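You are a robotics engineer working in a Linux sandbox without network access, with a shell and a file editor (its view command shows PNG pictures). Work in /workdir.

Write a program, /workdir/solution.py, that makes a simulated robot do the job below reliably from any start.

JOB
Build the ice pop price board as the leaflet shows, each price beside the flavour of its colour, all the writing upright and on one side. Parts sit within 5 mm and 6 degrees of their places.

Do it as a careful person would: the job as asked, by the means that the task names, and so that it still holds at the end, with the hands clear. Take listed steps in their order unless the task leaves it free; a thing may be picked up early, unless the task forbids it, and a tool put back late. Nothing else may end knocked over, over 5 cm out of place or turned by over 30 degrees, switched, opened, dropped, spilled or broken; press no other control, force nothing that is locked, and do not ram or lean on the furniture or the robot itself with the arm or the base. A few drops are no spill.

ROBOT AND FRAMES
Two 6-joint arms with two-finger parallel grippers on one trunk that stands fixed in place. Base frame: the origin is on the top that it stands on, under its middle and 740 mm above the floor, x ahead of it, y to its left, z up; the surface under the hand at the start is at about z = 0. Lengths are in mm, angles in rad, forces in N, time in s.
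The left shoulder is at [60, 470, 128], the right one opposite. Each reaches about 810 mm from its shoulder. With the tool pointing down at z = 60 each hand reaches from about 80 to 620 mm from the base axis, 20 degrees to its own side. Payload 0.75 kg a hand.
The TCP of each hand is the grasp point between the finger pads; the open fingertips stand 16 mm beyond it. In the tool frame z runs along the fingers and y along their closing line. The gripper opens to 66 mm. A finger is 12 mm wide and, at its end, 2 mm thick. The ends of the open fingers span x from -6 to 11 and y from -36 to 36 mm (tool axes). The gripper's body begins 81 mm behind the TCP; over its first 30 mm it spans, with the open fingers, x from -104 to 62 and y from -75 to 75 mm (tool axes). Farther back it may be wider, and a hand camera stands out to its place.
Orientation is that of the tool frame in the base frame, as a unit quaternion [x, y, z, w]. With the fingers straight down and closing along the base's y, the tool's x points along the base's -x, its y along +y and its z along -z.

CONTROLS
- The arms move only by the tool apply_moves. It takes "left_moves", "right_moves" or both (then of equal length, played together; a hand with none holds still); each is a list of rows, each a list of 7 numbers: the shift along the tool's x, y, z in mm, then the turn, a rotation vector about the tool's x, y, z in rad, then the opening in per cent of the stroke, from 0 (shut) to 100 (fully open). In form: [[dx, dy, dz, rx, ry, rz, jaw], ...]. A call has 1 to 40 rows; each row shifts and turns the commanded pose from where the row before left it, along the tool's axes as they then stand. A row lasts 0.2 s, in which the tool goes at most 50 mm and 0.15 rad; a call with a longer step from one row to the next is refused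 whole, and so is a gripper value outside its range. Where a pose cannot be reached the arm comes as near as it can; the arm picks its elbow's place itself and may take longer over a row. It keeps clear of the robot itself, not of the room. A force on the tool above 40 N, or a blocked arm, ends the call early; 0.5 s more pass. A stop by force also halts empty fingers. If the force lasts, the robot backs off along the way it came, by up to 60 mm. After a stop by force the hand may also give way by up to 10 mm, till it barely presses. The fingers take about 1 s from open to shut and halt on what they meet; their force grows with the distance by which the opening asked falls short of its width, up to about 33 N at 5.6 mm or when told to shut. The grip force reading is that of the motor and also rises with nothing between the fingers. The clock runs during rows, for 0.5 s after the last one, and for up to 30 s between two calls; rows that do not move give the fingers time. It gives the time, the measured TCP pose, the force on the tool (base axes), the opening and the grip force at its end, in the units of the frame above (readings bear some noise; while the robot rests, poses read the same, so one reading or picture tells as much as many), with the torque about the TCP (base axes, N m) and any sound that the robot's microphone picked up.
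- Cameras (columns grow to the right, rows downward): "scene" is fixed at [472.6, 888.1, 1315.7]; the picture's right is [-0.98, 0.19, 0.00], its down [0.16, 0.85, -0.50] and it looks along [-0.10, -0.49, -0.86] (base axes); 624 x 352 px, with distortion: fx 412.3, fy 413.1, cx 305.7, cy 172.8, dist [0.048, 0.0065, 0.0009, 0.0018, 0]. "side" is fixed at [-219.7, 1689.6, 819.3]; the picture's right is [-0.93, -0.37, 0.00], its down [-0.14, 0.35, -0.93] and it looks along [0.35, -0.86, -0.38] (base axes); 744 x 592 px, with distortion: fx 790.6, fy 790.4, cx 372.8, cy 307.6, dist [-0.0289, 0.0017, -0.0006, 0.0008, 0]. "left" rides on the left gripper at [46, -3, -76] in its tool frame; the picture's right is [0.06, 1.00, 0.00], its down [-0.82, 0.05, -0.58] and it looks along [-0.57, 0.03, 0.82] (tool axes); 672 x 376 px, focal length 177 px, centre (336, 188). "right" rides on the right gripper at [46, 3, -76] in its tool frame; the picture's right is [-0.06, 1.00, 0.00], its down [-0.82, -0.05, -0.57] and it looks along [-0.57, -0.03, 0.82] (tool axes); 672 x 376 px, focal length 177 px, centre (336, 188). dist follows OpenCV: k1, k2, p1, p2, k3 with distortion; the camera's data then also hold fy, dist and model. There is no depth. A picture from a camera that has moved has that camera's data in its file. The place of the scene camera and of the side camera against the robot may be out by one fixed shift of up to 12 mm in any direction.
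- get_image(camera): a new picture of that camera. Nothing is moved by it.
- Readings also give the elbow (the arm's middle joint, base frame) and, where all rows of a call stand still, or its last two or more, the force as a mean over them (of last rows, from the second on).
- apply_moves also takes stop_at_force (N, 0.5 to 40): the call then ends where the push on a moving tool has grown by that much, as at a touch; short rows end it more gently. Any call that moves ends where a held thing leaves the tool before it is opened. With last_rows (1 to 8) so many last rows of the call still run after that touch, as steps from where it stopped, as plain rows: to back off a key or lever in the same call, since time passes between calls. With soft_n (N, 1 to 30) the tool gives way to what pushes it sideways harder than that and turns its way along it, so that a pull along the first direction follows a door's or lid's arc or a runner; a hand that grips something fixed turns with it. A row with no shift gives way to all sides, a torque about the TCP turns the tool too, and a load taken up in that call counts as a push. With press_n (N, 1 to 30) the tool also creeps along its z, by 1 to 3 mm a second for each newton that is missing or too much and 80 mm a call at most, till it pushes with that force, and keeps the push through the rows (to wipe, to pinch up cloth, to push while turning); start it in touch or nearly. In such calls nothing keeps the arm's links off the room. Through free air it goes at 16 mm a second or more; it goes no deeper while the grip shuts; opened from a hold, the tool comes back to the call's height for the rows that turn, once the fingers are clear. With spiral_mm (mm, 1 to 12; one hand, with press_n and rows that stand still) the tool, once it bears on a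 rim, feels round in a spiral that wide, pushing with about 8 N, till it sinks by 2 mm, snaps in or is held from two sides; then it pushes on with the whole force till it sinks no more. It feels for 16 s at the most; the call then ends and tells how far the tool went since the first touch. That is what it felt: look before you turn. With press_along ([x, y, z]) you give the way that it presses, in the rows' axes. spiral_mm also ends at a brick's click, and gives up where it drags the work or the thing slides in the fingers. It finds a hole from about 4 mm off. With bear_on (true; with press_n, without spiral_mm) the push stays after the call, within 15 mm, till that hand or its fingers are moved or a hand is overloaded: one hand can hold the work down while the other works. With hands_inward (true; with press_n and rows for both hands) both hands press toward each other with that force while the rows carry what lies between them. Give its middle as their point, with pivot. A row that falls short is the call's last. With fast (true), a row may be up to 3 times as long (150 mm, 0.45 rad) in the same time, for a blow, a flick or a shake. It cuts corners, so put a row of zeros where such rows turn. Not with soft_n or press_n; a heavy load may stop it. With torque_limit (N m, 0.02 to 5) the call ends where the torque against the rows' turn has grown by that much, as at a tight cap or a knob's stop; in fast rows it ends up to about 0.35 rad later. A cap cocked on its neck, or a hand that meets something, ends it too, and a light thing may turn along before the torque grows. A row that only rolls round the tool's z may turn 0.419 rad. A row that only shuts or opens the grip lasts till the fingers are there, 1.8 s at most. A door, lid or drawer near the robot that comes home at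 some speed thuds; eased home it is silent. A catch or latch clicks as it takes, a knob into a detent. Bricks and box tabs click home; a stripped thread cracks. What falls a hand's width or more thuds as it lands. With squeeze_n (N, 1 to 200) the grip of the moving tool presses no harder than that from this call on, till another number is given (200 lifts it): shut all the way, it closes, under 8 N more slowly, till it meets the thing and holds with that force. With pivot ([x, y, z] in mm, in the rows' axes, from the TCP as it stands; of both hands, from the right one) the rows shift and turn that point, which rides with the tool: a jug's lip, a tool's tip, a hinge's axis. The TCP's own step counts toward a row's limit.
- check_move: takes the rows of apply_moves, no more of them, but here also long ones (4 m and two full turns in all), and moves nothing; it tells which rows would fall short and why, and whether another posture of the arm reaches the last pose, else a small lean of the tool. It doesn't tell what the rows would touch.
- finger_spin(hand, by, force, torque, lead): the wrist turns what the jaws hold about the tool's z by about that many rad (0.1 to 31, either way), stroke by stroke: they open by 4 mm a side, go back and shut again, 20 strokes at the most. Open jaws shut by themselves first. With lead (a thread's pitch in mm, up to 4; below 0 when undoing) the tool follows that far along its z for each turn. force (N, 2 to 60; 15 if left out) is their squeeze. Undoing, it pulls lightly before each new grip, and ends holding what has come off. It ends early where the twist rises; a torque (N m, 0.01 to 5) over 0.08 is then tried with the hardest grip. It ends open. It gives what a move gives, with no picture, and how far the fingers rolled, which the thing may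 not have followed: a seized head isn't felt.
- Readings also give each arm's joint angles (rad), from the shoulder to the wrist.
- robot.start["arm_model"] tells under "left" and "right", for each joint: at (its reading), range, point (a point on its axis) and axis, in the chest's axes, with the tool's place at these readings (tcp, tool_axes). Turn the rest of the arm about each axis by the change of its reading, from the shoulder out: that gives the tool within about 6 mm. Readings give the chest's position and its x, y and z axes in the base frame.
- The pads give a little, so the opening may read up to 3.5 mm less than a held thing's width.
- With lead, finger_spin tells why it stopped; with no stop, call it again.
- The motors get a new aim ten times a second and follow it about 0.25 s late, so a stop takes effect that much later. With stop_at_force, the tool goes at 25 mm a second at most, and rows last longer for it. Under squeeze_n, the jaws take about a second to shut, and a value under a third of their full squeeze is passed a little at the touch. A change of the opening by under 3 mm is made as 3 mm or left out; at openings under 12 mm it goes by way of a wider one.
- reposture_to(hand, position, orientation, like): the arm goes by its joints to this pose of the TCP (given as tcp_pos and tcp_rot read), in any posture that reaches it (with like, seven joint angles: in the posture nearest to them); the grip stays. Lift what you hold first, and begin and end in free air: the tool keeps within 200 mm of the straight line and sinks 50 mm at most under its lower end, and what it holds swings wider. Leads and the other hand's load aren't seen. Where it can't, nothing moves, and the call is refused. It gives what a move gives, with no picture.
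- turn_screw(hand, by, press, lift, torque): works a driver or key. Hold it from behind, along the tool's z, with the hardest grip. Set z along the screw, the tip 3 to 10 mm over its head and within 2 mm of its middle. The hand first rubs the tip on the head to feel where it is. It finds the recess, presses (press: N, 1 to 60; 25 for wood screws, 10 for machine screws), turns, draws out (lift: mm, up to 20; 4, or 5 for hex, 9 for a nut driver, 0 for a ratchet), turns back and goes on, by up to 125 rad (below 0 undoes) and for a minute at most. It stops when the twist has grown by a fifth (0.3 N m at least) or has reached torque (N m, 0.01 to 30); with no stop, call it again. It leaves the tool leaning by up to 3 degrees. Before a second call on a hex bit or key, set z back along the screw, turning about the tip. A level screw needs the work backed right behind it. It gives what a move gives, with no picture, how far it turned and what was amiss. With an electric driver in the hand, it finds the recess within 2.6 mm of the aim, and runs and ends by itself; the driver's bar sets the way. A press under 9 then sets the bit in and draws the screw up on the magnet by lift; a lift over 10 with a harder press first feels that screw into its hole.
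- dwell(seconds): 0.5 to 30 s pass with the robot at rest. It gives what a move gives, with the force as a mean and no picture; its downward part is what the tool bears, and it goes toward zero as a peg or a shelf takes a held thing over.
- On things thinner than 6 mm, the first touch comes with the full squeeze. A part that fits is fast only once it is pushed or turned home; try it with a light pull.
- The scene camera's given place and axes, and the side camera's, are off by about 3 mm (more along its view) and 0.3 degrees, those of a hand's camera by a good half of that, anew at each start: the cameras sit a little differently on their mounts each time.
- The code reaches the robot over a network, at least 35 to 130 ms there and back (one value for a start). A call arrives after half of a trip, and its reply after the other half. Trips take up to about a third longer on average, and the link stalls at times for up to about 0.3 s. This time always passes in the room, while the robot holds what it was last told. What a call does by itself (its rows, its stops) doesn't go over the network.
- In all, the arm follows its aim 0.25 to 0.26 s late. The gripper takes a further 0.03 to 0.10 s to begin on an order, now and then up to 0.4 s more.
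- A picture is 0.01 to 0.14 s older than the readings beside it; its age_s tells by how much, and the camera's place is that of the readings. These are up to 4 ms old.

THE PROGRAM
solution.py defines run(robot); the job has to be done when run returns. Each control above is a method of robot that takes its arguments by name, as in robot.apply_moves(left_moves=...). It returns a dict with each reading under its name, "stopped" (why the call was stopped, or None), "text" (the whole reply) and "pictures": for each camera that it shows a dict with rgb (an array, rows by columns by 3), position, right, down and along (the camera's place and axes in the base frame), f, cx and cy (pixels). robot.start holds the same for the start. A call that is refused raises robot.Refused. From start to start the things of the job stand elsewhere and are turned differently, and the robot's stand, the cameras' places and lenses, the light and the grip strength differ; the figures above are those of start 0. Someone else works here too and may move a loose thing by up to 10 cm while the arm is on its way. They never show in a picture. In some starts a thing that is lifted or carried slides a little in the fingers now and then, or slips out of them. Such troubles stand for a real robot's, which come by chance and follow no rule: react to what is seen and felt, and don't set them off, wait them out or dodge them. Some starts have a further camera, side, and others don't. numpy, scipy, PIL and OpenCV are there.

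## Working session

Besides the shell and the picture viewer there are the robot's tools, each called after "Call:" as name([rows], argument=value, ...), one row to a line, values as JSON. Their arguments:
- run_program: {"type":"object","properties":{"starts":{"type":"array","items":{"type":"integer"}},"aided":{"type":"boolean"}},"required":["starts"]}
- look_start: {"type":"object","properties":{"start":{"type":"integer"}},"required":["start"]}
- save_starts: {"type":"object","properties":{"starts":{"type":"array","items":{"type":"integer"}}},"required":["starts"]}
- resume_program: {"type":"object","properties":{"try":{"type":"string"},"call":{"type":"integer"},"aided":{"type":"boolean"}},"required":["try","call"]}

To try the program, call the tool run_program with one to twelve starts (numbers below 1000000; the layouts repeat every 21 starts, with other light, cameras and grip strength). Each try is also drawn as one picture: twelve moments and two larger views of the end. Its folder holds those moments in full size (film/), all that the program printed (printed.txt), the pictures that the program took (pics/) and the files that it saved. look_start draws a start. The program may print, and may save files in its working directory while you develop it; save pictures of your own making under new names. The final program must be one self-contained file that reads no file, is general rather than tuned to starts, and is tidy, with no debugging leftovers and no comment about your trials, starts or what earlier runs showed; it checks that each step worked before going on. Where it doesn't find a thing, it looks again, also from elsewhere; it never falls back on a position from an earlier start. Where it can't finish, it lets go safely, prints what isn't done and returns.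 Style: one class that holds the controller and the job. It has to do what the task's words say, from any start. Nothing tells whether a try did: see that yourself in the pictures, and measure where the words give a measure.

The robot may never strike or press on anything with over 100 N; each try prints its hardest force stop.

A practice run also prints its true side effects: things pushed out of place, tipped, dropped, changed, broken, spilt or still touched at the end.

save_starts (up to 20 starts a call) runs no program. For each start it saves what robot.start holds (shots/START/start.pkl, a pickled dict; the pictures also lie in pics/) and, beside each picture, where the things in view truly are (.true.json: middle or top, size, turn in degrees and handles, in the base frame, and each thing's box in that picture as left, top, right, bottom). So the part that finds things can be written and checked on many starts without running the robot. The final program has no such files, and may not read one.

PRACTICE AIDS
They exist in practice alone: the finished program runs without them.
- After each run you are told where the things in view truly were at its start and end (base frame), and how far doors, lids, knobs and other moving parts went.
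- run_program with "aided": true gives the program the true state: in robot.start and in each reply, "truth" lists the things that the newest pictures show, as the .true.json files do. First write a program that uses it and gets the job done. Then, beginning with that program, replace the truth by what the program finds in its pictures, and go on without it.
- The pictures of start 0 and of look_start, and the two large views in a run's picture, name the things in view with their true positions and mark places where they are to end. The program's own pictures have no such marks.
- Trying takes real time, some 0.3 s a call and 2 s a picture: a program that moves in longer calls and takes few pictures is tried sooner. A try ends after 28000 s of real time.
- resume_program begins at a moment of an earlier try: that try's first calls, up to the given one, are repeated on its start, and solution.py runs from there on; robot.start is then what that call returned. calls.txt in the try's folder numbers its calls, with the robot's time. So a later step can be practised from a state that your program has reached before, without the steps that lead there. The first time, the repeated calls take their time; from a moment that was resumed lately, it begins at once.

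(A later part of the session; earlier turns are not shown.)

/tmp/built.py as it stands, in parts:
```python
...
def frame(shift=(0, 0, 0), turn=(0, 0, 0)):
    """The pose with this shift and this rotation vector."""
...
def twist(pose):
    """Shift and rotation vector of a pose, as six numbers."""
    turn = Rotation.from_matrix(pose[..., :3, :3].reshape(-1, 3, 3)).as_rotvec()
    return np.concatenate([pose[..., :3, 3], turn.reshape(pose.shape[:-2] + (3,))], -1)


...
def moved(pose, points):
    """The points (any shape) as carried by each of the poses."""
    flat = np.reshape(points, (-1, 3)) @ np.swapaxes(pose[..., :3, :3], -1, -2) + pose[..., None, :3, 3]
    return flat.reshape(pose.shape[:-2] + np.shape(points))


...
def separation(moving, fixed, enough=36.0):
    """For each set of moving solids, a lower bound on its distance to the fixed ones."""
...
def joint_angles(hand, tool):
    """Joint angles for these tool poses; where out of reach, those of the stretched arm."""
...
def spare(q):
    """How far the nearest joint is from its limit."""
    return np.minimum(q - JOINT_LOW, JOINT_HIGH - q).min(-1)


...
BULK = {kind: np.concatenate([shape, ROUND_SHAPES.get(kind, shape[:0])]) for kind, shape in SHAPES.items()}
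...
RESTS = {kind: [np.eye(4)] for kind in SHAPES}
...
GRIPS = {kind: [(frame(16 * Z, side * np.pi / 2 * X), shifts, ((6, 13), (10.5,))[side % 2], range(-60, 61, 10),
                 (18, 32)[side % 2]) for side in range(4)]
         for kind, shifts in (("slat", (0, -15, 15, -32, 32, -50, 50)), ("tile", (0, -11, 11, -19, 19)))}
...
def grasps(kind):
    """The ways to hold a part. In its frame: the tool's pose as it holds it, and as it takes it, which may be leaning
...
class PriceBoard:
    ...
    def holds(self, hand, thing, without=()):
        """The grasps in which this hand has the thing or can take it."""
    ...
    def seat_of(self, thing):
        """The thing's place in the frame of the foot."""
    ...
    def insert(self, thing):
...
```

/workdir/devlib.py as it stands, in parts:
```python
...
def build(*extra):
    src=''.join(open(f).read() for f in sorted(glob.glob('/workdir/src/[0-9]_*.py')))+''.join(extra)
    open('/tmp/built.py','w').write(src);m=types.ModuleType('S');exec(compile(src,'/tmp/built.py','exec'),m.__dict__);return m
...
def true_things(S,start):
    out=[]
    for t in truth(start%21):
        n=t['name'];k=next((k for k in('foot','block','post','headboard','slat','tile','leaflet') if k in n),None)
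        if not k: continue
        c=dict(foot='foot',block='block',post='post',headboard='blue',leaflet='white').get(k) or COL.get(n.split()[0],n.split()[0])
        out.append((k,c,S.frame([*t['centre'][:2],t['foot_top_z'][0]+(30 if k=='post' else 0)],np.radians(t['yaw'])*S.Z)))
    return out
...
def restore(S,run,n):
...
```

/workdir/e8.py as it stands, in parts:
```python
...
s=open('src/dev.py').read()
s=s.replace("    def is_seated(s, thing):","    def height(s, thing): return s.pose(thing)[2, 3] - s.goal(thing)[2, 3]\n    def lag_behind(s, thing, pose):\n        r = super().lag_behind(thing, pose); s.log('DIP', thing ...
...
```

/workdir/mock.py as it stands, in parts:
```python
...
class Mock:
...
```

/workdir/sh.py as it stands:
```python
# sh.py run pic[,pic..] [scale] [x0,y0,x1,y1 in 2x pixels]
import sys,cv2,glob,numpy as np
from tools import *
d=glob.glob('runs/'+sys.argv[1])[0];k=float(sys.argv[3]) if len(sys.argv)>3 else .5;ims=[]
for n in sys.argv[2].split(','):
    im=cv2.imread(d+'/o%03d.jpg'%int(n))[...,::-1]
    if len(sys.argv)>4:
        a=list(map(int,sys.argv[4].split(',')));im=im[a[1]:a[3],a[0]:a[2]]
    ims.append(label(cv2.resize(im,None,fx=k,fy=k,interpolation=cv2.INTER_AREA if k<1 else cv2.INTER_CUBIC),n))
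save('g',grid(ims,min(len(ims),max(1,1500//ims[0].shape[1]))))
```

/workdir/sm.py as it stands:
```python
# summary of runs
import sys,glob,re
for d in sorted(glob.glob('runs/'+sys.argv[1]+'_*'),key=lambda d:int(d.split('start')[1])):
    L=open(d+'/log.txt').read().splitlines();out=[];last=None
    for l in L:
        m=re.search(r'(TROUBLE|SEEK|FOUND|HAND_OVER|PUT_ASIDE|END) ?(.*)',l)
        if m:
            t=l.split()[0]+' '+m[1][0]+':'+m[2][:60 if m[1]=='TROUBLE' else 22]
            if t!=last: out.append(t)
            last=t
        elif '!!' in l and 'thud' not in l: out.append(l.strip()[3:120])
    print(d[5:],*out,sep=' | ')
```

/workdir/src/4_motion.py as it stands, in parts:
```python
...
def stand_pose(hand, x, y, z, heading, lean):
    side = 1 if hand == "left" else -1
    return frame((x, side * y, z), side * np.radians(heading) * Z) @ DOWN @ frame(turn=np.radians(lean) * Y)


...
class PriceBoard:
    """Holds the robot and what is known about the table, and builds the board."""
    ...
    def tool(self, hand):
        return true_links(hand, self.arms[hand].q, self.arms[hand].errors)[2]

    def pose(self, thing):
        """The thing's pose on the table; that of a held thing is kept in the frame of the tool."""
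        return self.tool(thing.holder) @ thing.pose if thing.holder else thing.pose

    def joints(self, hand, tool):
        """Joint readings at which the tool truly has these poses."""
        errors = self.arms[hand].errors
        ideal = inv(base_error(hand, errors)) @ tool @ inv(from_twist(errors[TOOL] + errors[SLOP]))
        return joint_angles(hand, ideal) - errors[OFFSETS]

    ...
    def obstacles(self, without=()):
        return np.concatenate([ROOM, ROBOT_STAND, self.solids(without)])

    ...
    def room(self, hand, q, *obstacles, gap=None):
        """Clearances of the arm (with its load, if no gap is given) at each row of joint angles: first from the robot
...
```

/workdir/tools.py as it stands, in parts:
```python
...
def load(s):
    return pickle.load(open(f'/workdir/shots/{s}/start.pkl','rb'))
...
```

Call:
run_program(starts=[56,59,50,46,48,49,45,54])

```text
start 56: the program ran to its end; ended at 1111 s after 580 calls; force stops 0; side effects: none; picture: runs/020_start56/film.png
truly, at the start (base frame, mm): price board foot middle [301.0, -64.0, 20.0], turned 100.0 degrees; grooved post middle [490.0, -13.0, 110.0], turned -101.0 degrees; grooved post middle [477.0, -82.0, 110.0], turned -101.0 degrees; grooved post middle [465.0, -151.0, 110.0], turned -101.0 degrees; coconut slat middle [141.0, 269.0, 16.0], turned -61.0 degrees; white price tile middle [130.0, -193.0, 16.0], turned -117.0 degrees; strawberry slat middle [432.0, 172.0, 16.0], turned 90.0 degrees; pink price tile middle [179.0, -374.0, 16.0], turned -61.0 degrees; mango slat middle [238.0, 237.0, 16.0], turned -90.0 degrees; yellow price tile middle [270.0, -516.0, 16.0], turned 174.0 degrees; chocolate slat middle [433.0, 382.0, 16.0], turned -41.0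 degrees; brown price tile middle [281.0, -325.0, 16.0], turned 44.0 degrees; lime slat middle [95.0, 44.0, 16.0], turned 105.0 degrees; green price tile middle [290.0, -423.0, 16.0], turned -1.0 degrees; headboard middle [552.0, -319.0, 39.0], turned -15.0 degrees; post block middle [477.0, -82.0, 19.0], turned -101.0 degrees
truly, at the end (base frame, mm): price board foot middle [301.0, -64.0, 20.0], turned 100.0 degrees; grooved post middle [279.0, 65.0, 113.0], turned -80.0 degrees; grooved post middle [294.0, -20.0, 113.0], turned -80.0 degrees; grooved post middle [323.0, -194.0, 113.0], turned -80.0 degrees; coconut slat middle [308.0, -108.0, 184.0], turned 100.0 degrees; white price tile middle [287.0, 22.0, 184.0], turned 100.0 degrees; strawberry slat middle [309.0, -108.0, 152.0], turned 100.0 degrees; pink price tile middle [286.0, 24.0, 152.0], turned 100.0 degrees; mango slat middle [309.0, -108.0, 120.0], turned 100.0 degrees; yellow price tile middle [286.0, 24.0, 120.0], turned 100.0 degrees; chocolate slat middle [309.0, -107.0, 88.0], turned 100.0 degrees; brown price tile middle [287.0, 24.0, 88.0], turned 99.0 degrees; lime slat middle [309.0, -107.0, 56.0], turned 100.0 degrees; green price tile middle [287.0, 24.0, 56.0], turned 100.0 degrees; headboard middle [302.0, -64.0, 241.0], turned 99.0 degrees
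the right hand doesn't get to the pink tile
the right hand doesn't reach the pink tile in this way
The price board is built.

start 59: the program ran to its end; ended at 711 s after 360 calls; force stops 0; side effects: none; picture: runs/020_start59/film.png
truly, at the start (base frame, mm): price board foot middle [277.0, -117.0, 20.0], turned -84.0 degrees; grooved post middle [422.0, -58.0, 110.0], turned -91.0 degrees; grooved post middle [421.0, -128.0, 110.0], turned -91.0 degrees; grooved post middle [420.0, -198.0, 110.0], turned -91.0 degrees; coconut slat middle [249.0, 217.0, 16.0], turned 91.0 degrees; white price tile middle [100.0, -322.0, 16.0], turned -176.0 degrees; strawberry slat middle [451.0, 84.0, 16.0], turned 107.0 degrees; pink price tile middle [79.0, -93.0, 16.0], turned 48.0 degrees; mango slat middle [2.0, 162.0, 16.0], turned 178.0 degrees; yellow price tile middle [518.0, -242.0, 16.0], turned -176.0 degrees; chocolate slat middle [313.0, 167.0, 16.0], turned -93.0 degrees; brown price tile middle [179.0, -364.0, 16.0], turned -170.0 degrees; lime slat middle [130.0, 57.0, 16.0], turned 86.0 degrees; green price tile middle [490.0, -436.0, 16.0], turned 66.0 degrees; headboard middle [349.0, -493.0, 39.0], turned -75.0 degrees; post block middle [421.0, -128.0, 19.0], turned -91.0 degrees
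truly, at the end (base frame, mm): price board foot middle [277.0, -117.0, 20.0], turned -84.0 degrees; grooved post middle [291.0, -247.0, 113.0], turned -84.0 degrees; grooved post middle [264.0, 14.0, 113.0], turned -84.0 degrees; grooved post middle [282.0, -162.0, 113.0], turned 96.0 degrees; coconut slat middle [249.0, 217.0, 16.0], turned 91.0 degrees; white price tile middle [100.0, -322.0, 16.0], turned -176.0 degrees; strawberry slat middle [451.0, 84.0, 16.0], turned 107.0 degrees; pink price tile middle [79.0, -93.0, 16.0], turned 48.0 degrees; mango slat middle [2.0, 162.0, 16.0], turned 178.0 degrees; yellow price tile middle [518.0, -242.0, 16.0], turned -176.0 degrees; chocolate slat middle [273.0, -74.0, 88.0], turned -84.0 degrees; brown price tile middle [261.0, -311.0, 16.0], turned -165.0 degrees; lime slat middle [272.0, -74.0, 56.0], turned -84.0 degrees; green price tile middle [287.0, -205.0, 56.0], turned -84.0 degrees; headboard middle [349.0, -493.0, 39.0], turned -75.0 degrees; post block middle [421.0, -128.0, 19.0], turned -91.0 degrees
the post 2 doesn't show in its place
the brown slat doesn't show in its place
the fingers didn't close on the brown tile as they should
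no grasp takes the brown tile to its place
no grasp takes the brown tile to its place
no grasp takes the brown tile to its place
no grasp takes the brown tile to its place
no grasp takes the brown tile to its place
no grasp takes the brown tile to its place
no grasp takes the brown tile to its place
the brown tile can't be put in its place
Not in place: brown tile, yellow slat, yellow tile, pink slat, pink tile, white slat, white tile, headboard

start 50: the program ran to its end; ended at 925 s after 499 calls; force stops 0; side effects: none; picture: runs/020_start50/film.png
truly, at the start (base frame, mm): price board foot middle [281.0, -55.0, 20.0], turned -95.0 degrees; grooved post middle [512.0, 47.0, 110.0], turned -96.0 degrees; grooved post middle [505.0, -23.0, 110.0], turned -96.0 degrees; grooved post middle [498.0, -93.0, 110.0], turned -96.0 degrees; coconut slat middle [301.0, 190.0, 16.0], turned -170.0 degrees; white price tile middle [148.0, -232.0, 16.0], turned -64.0 degrees; strawberry slat middle [450.0, 379.0, 16.0], turned -179.0 degrees; pink price tile middle [91.0, 1.0, 16.0], turned 114.0 degrees; mango slat middle [240.0, 387.0, 16.0], turned 3.0 degrees; yellow price tile middle [493.0, -463.0, 16.0], turned -4.0 degrees; chocolate slat middle [471.0, 190.0, 16.0], turned -101.0 degrees; brown price tile middle [256.0, -441.0, 16.0], turned 168.0 degrees; lime slat middle [105.0, 128.0, 16.0], turned -50.0 degrees; green price tile middle [402.0, -308.0, 16.0], turned -70.0 degrees; headboard middle [670.0, -132.0, 39.0], turned -53.0 degrees; post block middle [505.0, -23.0, 19.0], turned -96.0 degrees
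truly, at the end (base frame, mm): price board foot middle [281.0, -55.0, 20.0], turned -95.0 degrees; grooved post middle [292.0, 76.0, 113.0], turned -94.0 degrees; grooved post middle [271.0, -186.0, 113.0], turned -94.0 degrees; grooved post middle [278.0, -100.0, 113.0], turned -95.0 degrees; coconut slat middle [286.0, -12.0, 184.0], turned -95.0 degrees; white price tile middle [274.0, -143.0, 184.0], turned -94.0 degrees; strawberry slat middle [286.0, -13.0, 152.0], turned -95.0 degrees; pink price tile middle [275.0, -143.0, 152.0], turned -94.0 degrees; mango slat middle [285.0, -12.0, 120.0], turned -95.0 degrees; yellow price tile middle [274.0, -143.0, 120.0], turned -94.0 degrees; chocolate slat middle [286.0, -11.0, 88.0], turned -95.0 degrees; brown price tile middle [275.0, -143.0, 88.0], turned -94.0 degrees; lime slat middle [285.0, -12.0, 56.0], turned -95.0 degrees; green price tile middle [275.0, -143.0, 56.0], turned -95.0 degrees; headboard middle [282.0, -55.0, 241.0], turned -94.0 degrees
the right hand doesn't get to the headboard
The price board is built.

start 46: the program ran to its end; ended at 1024 s after 544 calls; force stops 0; side effects: none; picture: runs/020_start46/film.png
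truly, at the start (base frame, mm): price board foot middle [297.0, 47.0, 20.0], turned -105.0 degrees; grooved post middle [488.0, 96.0, 110.0], turned -90.0 degrees; grooved post middle [488.0, 26.0, 110.0], turned -90.0 degrees; grooved post middle [488.0, -44.0, 110.0], turned -90.0 degrees; coconut slat middle [342.0, 348.0, 16.0], turned -80.0 degrees; white price tile middle [264.0, -242.0, 16.0], turned -13.0 degrees; strawberry slat middle [549.0, 256.0, 16.0], turned 98.0 degrees; pink price tile middle [72.0, -154.0, 16.0], turned -94.0 degrees; mango slat middle [142.0, 269.0, 16.0], turned -3.0 degrees; yellow price tile middle [597.0, -83.0, 16.0], turned 86.0 degrees; chocolate slat middle [442.0, 382.0, 16.0], turned -87.0 degrees; brown price tile middle [184.0, -361.0, 16.0], turned 87.0 degrees; lime slat middle [262.0, 376.0, 16.0], turned -89.0 degrees; green price tile middle [145.0, 123.0, 16.0], turned -102.0 degrees; headboard middle [554.0, -305.0, 39.0], turned 60.0 degrees; yellow enamel tin middle [718.0, -530.0, 38.0], turned -90.0 degrees
truly, at the end (base frame, mm): price board foot middle [297.0, 47.0, 20.0], turned -105.0 degrees; grooved post middle [285.0, 3.0, 113.0], turned -104.0 degrees; grooved post middle [330.0, 174.0, 113.0], turned -105.0 degrees; grooved post middle [264.0, -80.0, 113.0], turned -105.0 degrees; coconut slat middle [307.0, 87.0, 184.0], turned -104.0 degrees; white price tile middle [275.0, -40.0, 184.0], turned -104.0 degrees; strawberry slat middle [307.0, 87.0, 152.0], turned -105.0 degrees; pink price tile middle [274.0, -38.0, 152.0], turned -105.0 degrees; mango slat middle [307.0, 88.0, 120.0], turned -104.0 degrees; yellow price tile middle [275.0, -38.0, 120.0], turned -104.0 degrees; chocolate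 slat middle [308.0, 88.0, 88.0], turned -105.0 degrees; brown price tile middle [275.0, -39.0, 88.0], turned -105.0 degrees; lime slat middle [307.0, 88.0, 56.0], turned -105.0 degrees; green price tile middle [274.0, -39.0, 56.0], turned -105.0 degrees; headboard middle [297.0, 47.0, 241.0], turned -104.0 degrees
the post 1 doesn't show where it was
the right hand doesn't reach the brown tile in this way
The price board is built.

start 48: the program ran to its end; ended at 1022 s after 586 calls; force stops 0; side effects: none; picture: runs/020_start48/film.png
truly, at the start (base frame, mm): price board foot middle [334.0, -64.0, 20.0], turned -90.0 degrees; grooved post middle [508.0, 20.0, 110.0], turned -75.0 degrees; grooved post middle [526.0, -48.0, 110.0], turned -75.0 degrees; grooved post middle [544.0, -115.0, 110.0], turned -75.0 degrees; coconut slat middle [520.0, 388.0, 16.0], turned 79.0 degrees; white price tile middle [345.0, -539.0, 16.0], turned 122.0 degrees; strawberry slat middle [500.0, 195.0, 16.0], turned 134.0 degrees; pink price tile middle [538.0, -305.0, 16.0], turned 55.0 degrees; mango slat middle [235.0, 364.0, 16.0], turned 80.0 degrees; yellow price tile middle [455.0, -261.0, 16.0], turned -100.0 degrees; chocolate slat middle [384.0, 373.0, 16.0], turned -61.0 degrees; brown price tile middle [138.0, -343.0, 16.0], turned 22.0 degrees; lime slat middle [136.0, 55.0, 16.0], turned -3.0 degrees; green price tile middle [218.0, -252.0, 16.0], turned -17.0 degrees; headboard middle [398.0, -421.0, 39.0], turned -6.0 degrees; post block middle [526.0, -48.0, 19.0], turned -75.0 degrees
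truly, at the end (base frame, mm): price board foot middle [334.0, -64.0, 20.0], turned -90.0 degrees; grooved post middle [334.0, 67.0, 113.0], turned -90.0 degrees; grooved post middle [334.0, -195.0, 113.0], turned -91.0 degrees; grooved post middle [334.0, -109.0, 113.0], turned -90.0 degrees; coconut slat middle [334.0, -20.0, 184.0], turned -90.0 degrees; white price tile middle [334.0, -151.0, 184.0], turned -90.0 degrees; strawberry slat middle [333.0, -21.0, 152.0], turned -90.0 degrees; pink price tile middle [333.0, -153.0, 152.0], turned -90.0 degrees; mango slat middle [334.0, -20.0, 120.0], turned -90.0 degrees; yellow price tile middle [334.0, -153.0, 120.0], turned -90.0 degrees; chocolate slat middle [334.0, -21.0, 88.0], turned -90.0 degrees; brown price tile middle [334.0, -153.0, 88.0], turned -90.0 degrees; lime slat middle [335.0, -20.0, 56.0], turned -90.0 degrees; green price tile middle [334.0, -153.0, 56.0], turned -91.0 degrees; headboard middle [334.0, -65.0, 241.0], turned -90.0 degrees
The price board is built.

start 49: the program ran to its end; ended at 1146 s after 599 calls; force stops 0; side effects: none; picture: runs/020_start49/film.png
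truly, at the start (base frame, mm): price board foot middle [264.0, -2.0, 20.0], turned 96.0 degrees; grooved post middle [525.0, 33.0, 110.0], turned -113.0 degrees; grooved post middle [498.0, -31.0, 110.0], turned -113.0 degrees; grooved post middle [472.0, -96.0, 110.0], turned -113.0 degrees; coconut slat middle [335.0, 393.0, 16.0], turned -90.0 degrees; white price tile middle [385.0, -122.0, 16.0], turned -94.0 degrees; strawberry slat middle [475.0, 377.0, 16.0], turned -98.0 degrees; pink price tile middle [56.0, -175.0, 16.0], turned 86.0 degrees; mango slat middle [59.0, 142.0, 16.0], turned -41.0 degrees; yellow price tile middle [381.0, -23.0, 16.0], turned 95.0 degrees; chocolate slat middle [400.0, 364.0, 16.0], turned -111.0 degrees; brown price tile middle [71.0, -67.0, 16.0], turned 75.0 degrees; lime slat middle [263.0, 367.0, 16.0], turned -101.0 degrees; green price tile middle [576.0, -203.0, 16.0], turned 82.0 degrees; headboard middle [393.0, -355.0, 39.0], turned -8.0 degrees; post block middle [498.0, -31.0, 19.0], turned -113.0 degrees
truly, at the end (base frame, mm): price board foot middle [264.0, -2.0, 20.0], turned 96.0 degrees; grooved post middle [251.0, 128.0, 113.0], turned -84.0 degrees; grooved post middle [260.0, 43.0, 113.0], turned -84.0 degrees; grooved post middle [278.0, -133.0, 113.0], turned -84.0 degrees; coconut slat middle [268.0, -47.0, 184.0], turned 96.0 degrees; white price tile middle [255.0, 86.0, 184.0], turned 96.0 degrees; strawberry slat middle [269.0, -44.0, 152.0], turned 96.0 degrees; pink price tile middle [255.0, 86.0, 152.0], turned 96.0 degrees; mango slat middle [269.0, -44.0, 120.0], turned 96.0 degrees; yellow price tile middle [255.0, 86.0, 120.0], turned 96.0 degrees; chocolate slat middle [269.0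, -46.0, 88.0], turned 96.0 degrees; brown price tile middle [255.0, 85.0, 88.0], turned 96.0 degrees; lime slat middle [269.0, -46.0, 56.0], turned 96.0 degrees; green price tile middle [255.0, 86.0, 56.0], turned 95.0 degrees; headboard middle [265.0, -3.0, 241.0], turned 96.0 degrees
something near the yellow tile doesn't show where it was
something keeps the left hand off the pink tile
The price board is built.

start 45: the program ran to its end; ended at 1253 s after 637 calls; force stops 0; side effects: none; picture: runs/020_start45/film.png
truly, at the start (base frame, mm): price board foot middle [337.0, -34.0, 20.0], turned 82.0 degrees; grooved post middle [489.0, -36.0, 110.0], turned -91.0 degrees; grooved post middle [488.0, -106.0, 110.0], turned -91.0 degrees; grooved post middle [486.0, -176.0, 110.0], turned -91.0 degrees; coconut slat middle [327.0, 267.0, 16.0], turned -69.0 degrees; white price tile middle [101.0, -248.0, 16.0], turned 5.0 degrees; strawberry slat middle [483.0, 141.0, 16.0], turned -95.0 degrees; pink price tile middle [190.0, -52.0, 16.0], turned 61.0 degrees; mango slat middle [161.0, 62.0, 16.0], turned 39.0 degrees; yellow price tile middle [67.0, -82.0, 16.0], turned -30.0 degrees; chocolate slat middle [410.0, 277.0, 16.0], turned -95.0 degrees; brown price tile middle [236.0, -338.0, 16.0], turned -116.0 degrees; lime slat middle [145.0, 261.0, 16.0], turned -135.0 degrees; green price tile middle [423.0, -276.0, 16.0], turned 63.0 degrees; headboard middle [632.0, -315.0, 39.0], turned 156.0 degrees; price board leaflet middle [681.0, 169.0, 133.0], turned -84.0 degrees
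truly, at the end (base frame, mm): price board foot middle [337.0, -34.0, 20.0], turned 82.0 degrees; grooved post middle [355.0, 96.0, 113.0], turned -98.0 degrees; grooved post middle [343.0, 10.0, 113.0], turned -97.0 degrees; grooved post middle [319.0, -164.0, 113.0], turned -98.0 degrees; coconut slat middle [331.0, -78.0, 184.0], turned 82.0 degrees; white price tile middle [348.0, 53.0, 184.0], turned 82.0 degrees; strawberry slat middle [330.0, -78.0, 152.0], turned 82.0 degrees; pink price tile middle [349.0, 53.0, 152.0], turned 82.0 degrees; mango slat middle [331.0, -78.0, 120.0], turned 82.0 degrees; yellow price tile middle [348.0, 53.0, 120.0], turned 82.0 degrees; chocolate slat middle [331.0, -78.0, 88.0], turned 82.0 degrees; brown price tile middle [349.0, 53.0, 88.0], turned 82.0 degrees; lime slat middle [330.0, -78.0, 56.0], turned 82.0 degrees; green price tile middle [348.0, 53.0, 56.0], turned 82.0 degrees; headboard middle [337.0, -35.0, 241.0], turned 83.0 degrees
the yellow slat has slipped out of the right hand
the yellow slat has slipped out of the right hand
The price board is built.

start 54: the program ran to its end; ended at 1046 s after 551 calls; force stops 0; side effects: none; picture: runs/020_start54/film.png
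truly, at the start (base frame, mm): price board foot middle [354.0, -144.0, 20.0], turned 90.0 degrees; grooved post middle [505.0, -8.0, 110.0], turned -91.0 degrees; grooved post middle [503.0, -78.0, 110.0], turned -91.0 degrees; grooved post middle [501.0, -148.0, 110.0], turned -91.0 degrees; coconut slat middle [346.0, 265.0, 16.0], turned -123.0 degrees; white price tile middle [300.0, -379.0, 16.0], turned -68.0 degrees; strawberry slat middle [457.0, 99.0, 16.0], turned 179.0 degrees; pink price tile middle [511.0, -296.0, 16.0], turned -12.0 degrees; mango slat middle [228.0, 135.0, 16.0], turned -67.0 degrees; yellow price tile middle [249.0, -448.0, 16.0], turned -94.0 degrees; chocolate slat middle [441.0, 51.0, 16.0], turned 178.0 degrees; brown price tile middle [199.0, -312.0, 16.0], turned 15.0 degrees; lime slat middle [106.0, 24.0, 16.0], turned -73.0 degrees; green price tile middle [528.0, -224.0, 16.0], turned -178.0 degrees; headboard middle [405.0, -490.0, 39.0], turned -94.0 degrees; price board leaflet middle [622.0, 349.0, 133.0], turned -100.0 degrees
truly, at the end (base frame, mm): price board foot middle [354.0, -144.0, 20.0], turned 90.0 degrees; grooved post middle [354.0, -13.0, 113.0], turned -90.0 degrees; grooved post middle [354.0, -99.0, 113.0], turned -90.0 degrees; grooved post middle [355.0, -275.0, 113.0], turned -90.0 degrees; coconut slat middle [354.0, -188.0, 184.0], turned 90.0 degrees; white price tile middle [354.0, -56.0, 184.0], turned 90.0 degrees; strawberry slat middle [355.0, -188.0, 152.0], turned 90.0 degrees; pink price tile middle [354.0, -57.0, 152.0], turned 90.0 degrees; mango slat middle [355.0, -188.0, 120.0], turned 90.0 degrees; yellow price tile middle [354.0, -57.0, 120.0], turned 90.0 degrees; chocolate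 slat middle [355.0, -188.0, 88.0], turned 90.0 degrees; brown price tile middle [355.0, -57.0, 88.0], turned 90.0 degrees; lime slat middle [354.0, -187.0, 56.0], turned 90.0 degrees; green price tile middle [355.0, -57.0, 56.0], turned 90.0 degrees; headboard middle [355.0, -144.0, 241.0], turned 90.0 degrees; price board leaflet middle [622.0, 349.0, 133.0], turned -100.0 degrees
The price board is built.
```

```bash
cd /workdir && python sm.py 020 | cut -c1-420; awk '/INSTALL brown tile/{c++} c==1' runs/020_start59/log.txt | grep -v "SEAT" | cut -c1-150 | head -50
```

```text
020_start45 | call 292 left hand out of reach,  row 15 (row 15: the arm can't take that pose from this posture; short by 15.0 mm an | call 305 stopped in row 6 (right hand): the held thing left the tool; the commanded pose is now the measured one None | 600 T:the yellow slat has slipped out of the right hand | 602 S:yellow slat | 631 F:yellow slat 153.6 59.8 | call 330 stopped in row 7 (right hand): the held thing le
020_start46 | 281 T:the post 1 doesn't show where it was | call 285 right hand out of reach, row 3 (row 3: the arm would meet the robot's body; short by 12.0 mm and 0.0 rad) | 556 T:the right hand doesn't reach the brown tile in this way | 1024 E:cpu 94 pics 181
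020_start48 | 218 S:green slat | 248 F:green slat 182.9 121.6 | 1022 E:cpu 104 pics 203
020_start49 | 722 T:something near the yellow tile doesn't show where it was | 854 T:something keeps the left hand off the pink tile | 1146 E:cpu 121 pics 187
020_start50 | 864 T:the right hand doesn't get to the headboard | 925 E:cpu 98 pics 158
020_start54 | 1046 E:cpu 121 pics 169
020_start56 | call 211 right hand out of reach, row 3 (row 3: the arm would meet the robot's body; short by 4.0 mm and 0.0 rad) | call 213 right hand out of reach, row 1 (row 1: the arm would meet the robot's body; short by 6.0 mm and 0.0 rad) | call 433 right hand out of reach, row 2 (row 2: the arm would meet the robot's body; short by 7.0 mm and 0.0 rad) | call 435 right hand out of reach, row 1 (row 1: the arm wo
020_start59 | 544 T:the fingers didn't close on the brown tile as they should | 553 S:brown tile | 586 F:brown tile 264.1 -311. | 700 T:the brown tile can't be put in its place | 711 E:cpu 102 pics 138
  528 c273 INSTALL brown tile
  528 c273  faces brown tile {-1: (0.83, 0.245)} True None
  528 c273  plan 6.5 right None cpu 2
  528 c273  PICK right brown tile 0.0 0.0 29.0 | 179.3 0.0 15.7 lean 0 open 34
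  538 c276   pic 101 right ok 3 bad foot:0.56/8/2
  540 c277     mv r 3 z 64 miss -0.5 0.4 0.9 | 0.1 F 1 0 2
  541 c278     mv r 3 z 29 miss -0.8 0.5 0.2 | 0.6 F 1 2 2
  544 c280   TROUBLE the fingers didn't close on the brown tile as they should
  544 c280  WITHDRAW
  545 c281     mv r 3 z 59 miss 0.1 -0.3 -0.1 | 0.3 F 0 -1 -2
  546 c282     mv r 3 z 89 miss -0.2 0.3 0.2 | 0.3 F -0 -1 -2
  546 c282  LOCATE brown tile
  551 c284   pic 102 right ok 2 bad bt:0.00/69/0
  553 c285     mv r 5 z 108 miss 0.9 -1.6 -1.4 | 0.4 F -0 -2 -1
  553 c286   pic 103 right ok 3 bad bt:0.00/61/0
  553 c286   SEEK brown tile
  561 c290    pic 104 right ok 4 bad
  564 c291      mv r 10 z 168 miss 2.1 -0.0 0.7 | 0.3 F 0 -0 -2
  564 c292    pic 105 right ok 7 bad
  568 c294    pic 106 right ok 4 bad
  573 c296    pic 107 right ok 4 bad
  573 c296    RECOGNISE  brown tile  
  573 c296     guess brown tile 0.90(264 -312 16)
  582 c300     guess brown tile 0.91(264 -312 15)
  586 c301       mv r 6 z 86 miss -2.9 -0.9 -0.9 | 0.4 F 1 0 1
  586 c302     pic 110 right ok 6 bad head:0.60/44/13
  586 c302     FOUND brown tile 264.1 -311.4 15.0 x 0.96 0.27 0.00 z 0.00 -0.00 1.00
  594 c304  pic 111 right ok 8 bad
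  600 c306  pic 112 right ok 6 bad
  602 c307    mv r 4 z 133 miss 0.3 -1.2 -3.4 | 0.6 F -0 -2 -1
  602 c308  pic 113 right ok 9 bad
  610 c310  pic 114 right ok 8 bad
  610 c310  turn brown tile -1 -1 1
  610 c310  faces brown tile {1: (1.14, 0.011), -1: (0.34, 0.266)} False like 0.72 0.42 ref 0.83
  610 c310  plan inf None None cpu 3
  610 c310  WITHDRAW
  615 c311    mv r 9 z 123 miss 0.1 -1.1 -2.7 | 0.2 F 1 -1 -2
  615 c312  pic 115 right ok 7 bad
  618 c313    mv r 5 z 102 miss 0.6 1.1 1.5 | 0.1 F -0 2 -0
  618 c314  pic 116 right ok 8 bad
  626 c316  pic 117 right ok 7 bad
  634 c318  pic 118 right ok 7 bad
  634 c318  faces brown tile {1: (1.14, 0.011), -1: (0.34, 0.266)} False like 0.72 0.42 ref 0.83
  634 c318  plan inf None None cpu 3
  634 c318  WITHDRAW
  639 c319    mv r 7 z 100 miss 1.3 0.2 -0.5 | 0.4 F 0 3 0
  639 c320  pic 119 right ok 8 bad
  643 c322  pic 120 right ok 7 bad
  645 c323    mv r 5 z 117 miss 0.4 -0.1 0.2 | 0.4 F 1 2 1
  645 c324  pic 121 right ok 7 bad
```

```bash
cd /workdir && python sh.py 020_start59 110,112 0.55; cat > /tmp/q.py <<'EOF'
import sys;sys.path.insert(0,'/workdir')
from devlib import *
S=build();b=restore(S,'020_start59',114);t=b.by['brown tile'];print(S.twist(S.inv(b.foot.pose)@t.pose))
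o=S.grasps('tile')
for h in S.HANDS:
    H=b.holds(h,t);print(h,len(H),[(round(g.cost,1),g.lean,g.opening,S.twist(g.tool).round(1)) for g in H[:3]])
    tools=t.pose@o.taking;q=b.joints(h,tools);ok=S.spare(q)>.04;print(' reach',ok.sum())
    for op in sorted(set(o.opening)):
        k=ok&(o.opening==op)&(abs(tools[:,2,1])<.8)
        if k.any():
            r=b.room(h,q[k],b.obstacles(),gap=op);i=r.min(0).argmax();print('  ',op,k.sum(),r[:,i],o.lean[k][i],S.twist(o.tool[k][i]).round(1))
EOF
export OMP_NUM_THREADS=1 OPENBLAS_NUM_THREADS=1; python /tmp/q.py
```

```text
[191.19 -35.9   -0.48  -0.     0.     1.74]
left 0 []
 reach 0
right 0 []
 reach 3242
   27.0 177 [ 9.74 -0.33] 0.0 [-19.    0.   29.    0.    2.4   0. ]
   34.0 177 [ 9.74 -3.6 ] 0.0 [-19.    0.   29.    0.    2.4   0. ]
   42.0 1244 [28.77 -3.76] 30.0 [-19.    0.   29.    0.    2.8   0. ]
   66.0 1244 [35.   -7.35] 45.0 [-19.    0.   29.    0.    3.1   0. ]
```

View /workdir/v/g.png

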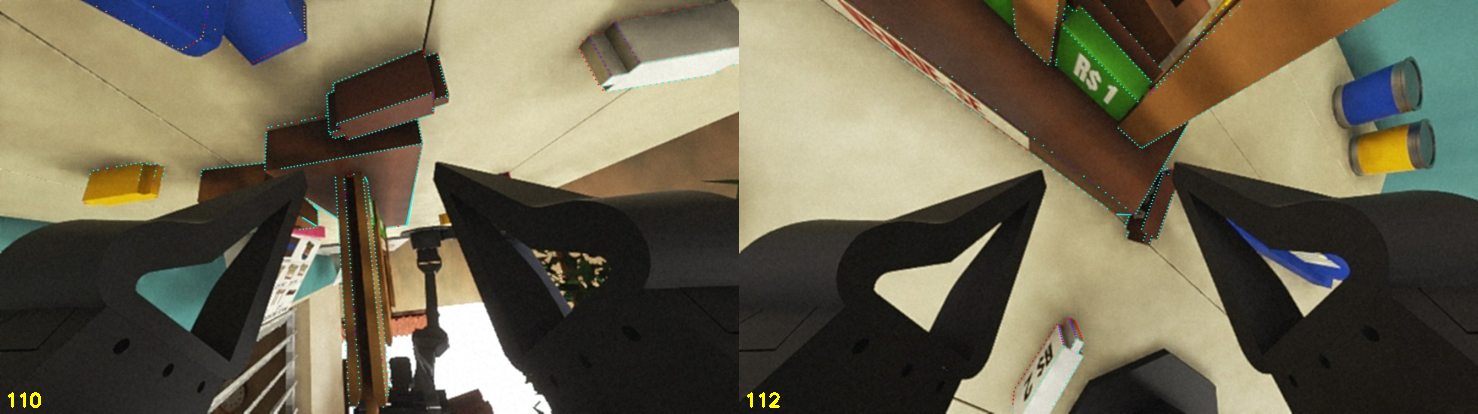

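```bash
cd /workdir && export OMP_NUM_THREADS=1 OPENBLAS_NUM_THREADS=1; cat >> devlib.py <<'EOF'

def true_board(S,st):
    from mock import Mock
    b=S.PriceBoard(Mock(S,st));b.clutter=S.CLUTTER;T=true_things(S,st)
    for h,a in b.arms.items(): a.q=S.joint_angles(h,S.stand_pose(h,*S.HOME));a.aim=a.q.copy()
    for t in b.things:
        c=[P for k,c,P in T if k==t.kind and (k not in('slat','tile') or c==t.colour)]
        if c and t.kind!='post': t.pose=c[0];t.oriented=True
    if b.block.pose is None:
        ps=[P for k,c,P in T if k=='post'];b.block.pose=ps[0].copy();b.block.pose[:3,3]=np.mean([P[:3,3] for P in ps],0)*(1,1,0)
    if b.leaflet.pose is None:
        for d in glob.glob('runs/0[12]*_start*'):
            fs=sorted(glob.glob(d+'/s[0-9]*.pkl'))
            if fs and int(d.split('start')[1])%21==st: b.leaflet.pose=pickle.load(open(fs[0],'rb'))['state']['things'][2]['pose'];break
    for p in b.posts:p.pose=b.block.pose@p.seat
    b.by={t.name:t for t in b.things}
    return b
def stage(S,b,name):
    for t in b.posts+b.pieces+[b.headboard]:
        if t.name==name: return t
        t.pose=b.foot.pose@b.seat_of(t);t.base=b.foot
EOF
cat > mc.py <<'EOF'
import sys,time
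from devlib import *
S=build();rng=np.random.default_rng(int(sys.argv[1]));out=[];n=0;t0=time.time()
while time.time()-t0<480:
    st=rng.integers(20);b=true_board(S,st);t=stage(S,b,rng.choice([x.name for x in b.pieces+[b.headboard]]))
    if t.pose is None: continue
    P0=t.pose
    for k in range(6):
        a=rng.uniform(0,7);flat=k>=4;P=P0@S.frame(turn=rng.uniform(-.35,.35)*(1+8*flat)*S.Z)@S.RESTS[t.kind][int(flat)];P[:2,3]+=rng.uniform(40,100)*np.array([np.cos(a),np.sin(a)])
        gap=S.separation(S.moved(P,S.BULK[t.kind])[None],b.obstacles([t])[1:])[0]
        if gap<(1 if flat else 5): continue
        t.pose=P;c=min([H.cost[0] for H in (b.holds(h,t) for h in S.HANDS) if len(H)]+[np.inf]);out.append((st,t.name,P,flat,gap,c))
pickle.dump(out,open('mc%s.pkl'%sys.argv[1],'wb'))
EOF
(python mc.py 1 & python mc.py 2; wait); python - <<'EOF'
import pickle,numpy as np
O=sum((pickle.load(open(f'/workdir/mc{i}.pkl','rb')) for i in(1,2)),[])
for flat in(0,1):
    for k in('slat','tile','head'):
        o=[x for x in O if x[3]==flat and k in x[1]];print(flat,k,len(o),'none %.3f'%np.mean([np.isinf(x[5]) for x in o]))
for x in [x for x in O if np.isinf(x[5]) and not x[3]][:40]:print(x[0],x[1],x[2][:2,3].round(),round(x[4]),end=' | ')
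EOF
```

```text
0 slat 236 none 0.004
0 tile 210 none 0.029
0 head 33 none 0.000
1 slat 101 none 0.000
1 tile 106 none 0.028
1 head 18 none 0.056
3 pink tile [247. -76.] 9 | 11 brown tile [ -43. -382.] 9 | 5 brown slat [339. 244.] 7 | 19 pink tile [  -3. -349.] 15 | 17 white tile [ 121. -359.] 16 | 17 white tile [  13. -361.] 7 | 17 white tile [  79. -366.] 9 | 
```

```bash
cd /workdir && export OMP_NUM_THREADS=1 OPENBLAS_NUM_THREADS=1; cat > mc2.py <<'EOF'
import sys,time
from devlib import *
S=build('''
if %s:
    GRIPS.update({kind: [(frame(16 * Z, side * np.pi / 2 * X), shifts, ((6, 13, 20), (10.5, 16))[side %% 2], range(-80, 81, 10),
                 (18, 32)[side %% 2]) for side in range(4)]
         for kind, shifts in (("slat", (0, -15, 15, -32, 32, -50, 50, -70, 70)), ("tile", (0, -11, 11, -19, 19, -27, 27)))})
'''%sys.argv[1])
O=sum((pickle.load(open(f'/workdir/mc{i}.pkl','rb')) for i in(1,2)),[])
def show(b,t):
    r=[]
    for h in S.HANDS:
        H=b.holds(h,t)
        if len(H): r.append((h,len(H),round(H[0].cost,1),H[0].lean,S.twist(H[0].tool).round(1)))
    return r
b=restore(S,'020_start59',114);print('real',show(b,b.by['brown tile']))
for st,name,P,flat,gap,c in O:
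    if np.isinf(c):
        b=true_board(S,st);t=stage(S,b,name);t.pose=P;print(st,name,P[:2,3].round(),flat,round(gap),show(b,t))
EOF
python mc2.py 1
```

```text
real [('right', 3, np.float64(8.0), np.float64(0.0), array([-27. ,   0. ,  36. ,   0. ,   2.6,   0. ]))]
3 pink tile [247. -76.] False 9 []
3 pink tile [133.  28.] True 36 [('left', 8, np.float64(7.3), np.float64(0.0), array([ 27. , -16. ,  16. ,  -1.6,  -0.3,   0.3]))]
12 green tile [ 571. -217.] True 17 []
11 brown tile [ -43. -382.] False 9 [('right', 30, np.float64(15.5), np.float64(-16.0), array([27. ,  0. , 36. , -2.8, -0. ,  1.3]))]
5 brown slat [339. 244.] False 7 [('left', 401, np.float64(3.1), np.float64(0.0), array([-70. ,   0. ,  22. ,   3.1,   0. ,   0. ]))]
19 pink tile [  -3. -349.] False 15 [('right', 118, np.float64(11.5), np.float64(0.0), array([-27. ,   0. ,  36. ,   2.8,   0. ,   1.3]))]
8 headboard [609. -95.] True 36 []
17 white tile [ 121. -359.] False 16 [('right', 66, np.float64(16.1), np.float64(30.0), array([ 0. ,  0. , 36. ,  0. ,  3.1,  0. ]))]
17 pink tile [116. -58.] True 36 [('right', 6, np.float64(7.3), np.float64(0.0), array([-27. , -16. ,  16. ,   0.2,   2.1,   2.1]))]
17 white tile [  13. -361.] False 7 [('right', 53, np.float64(16.1), np.float64(30.0), array([ 0. ,  0. , 36. ,  3.1,  0. ,  0. ]))]
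17 white tile [  79. -366.] False 9 []
```

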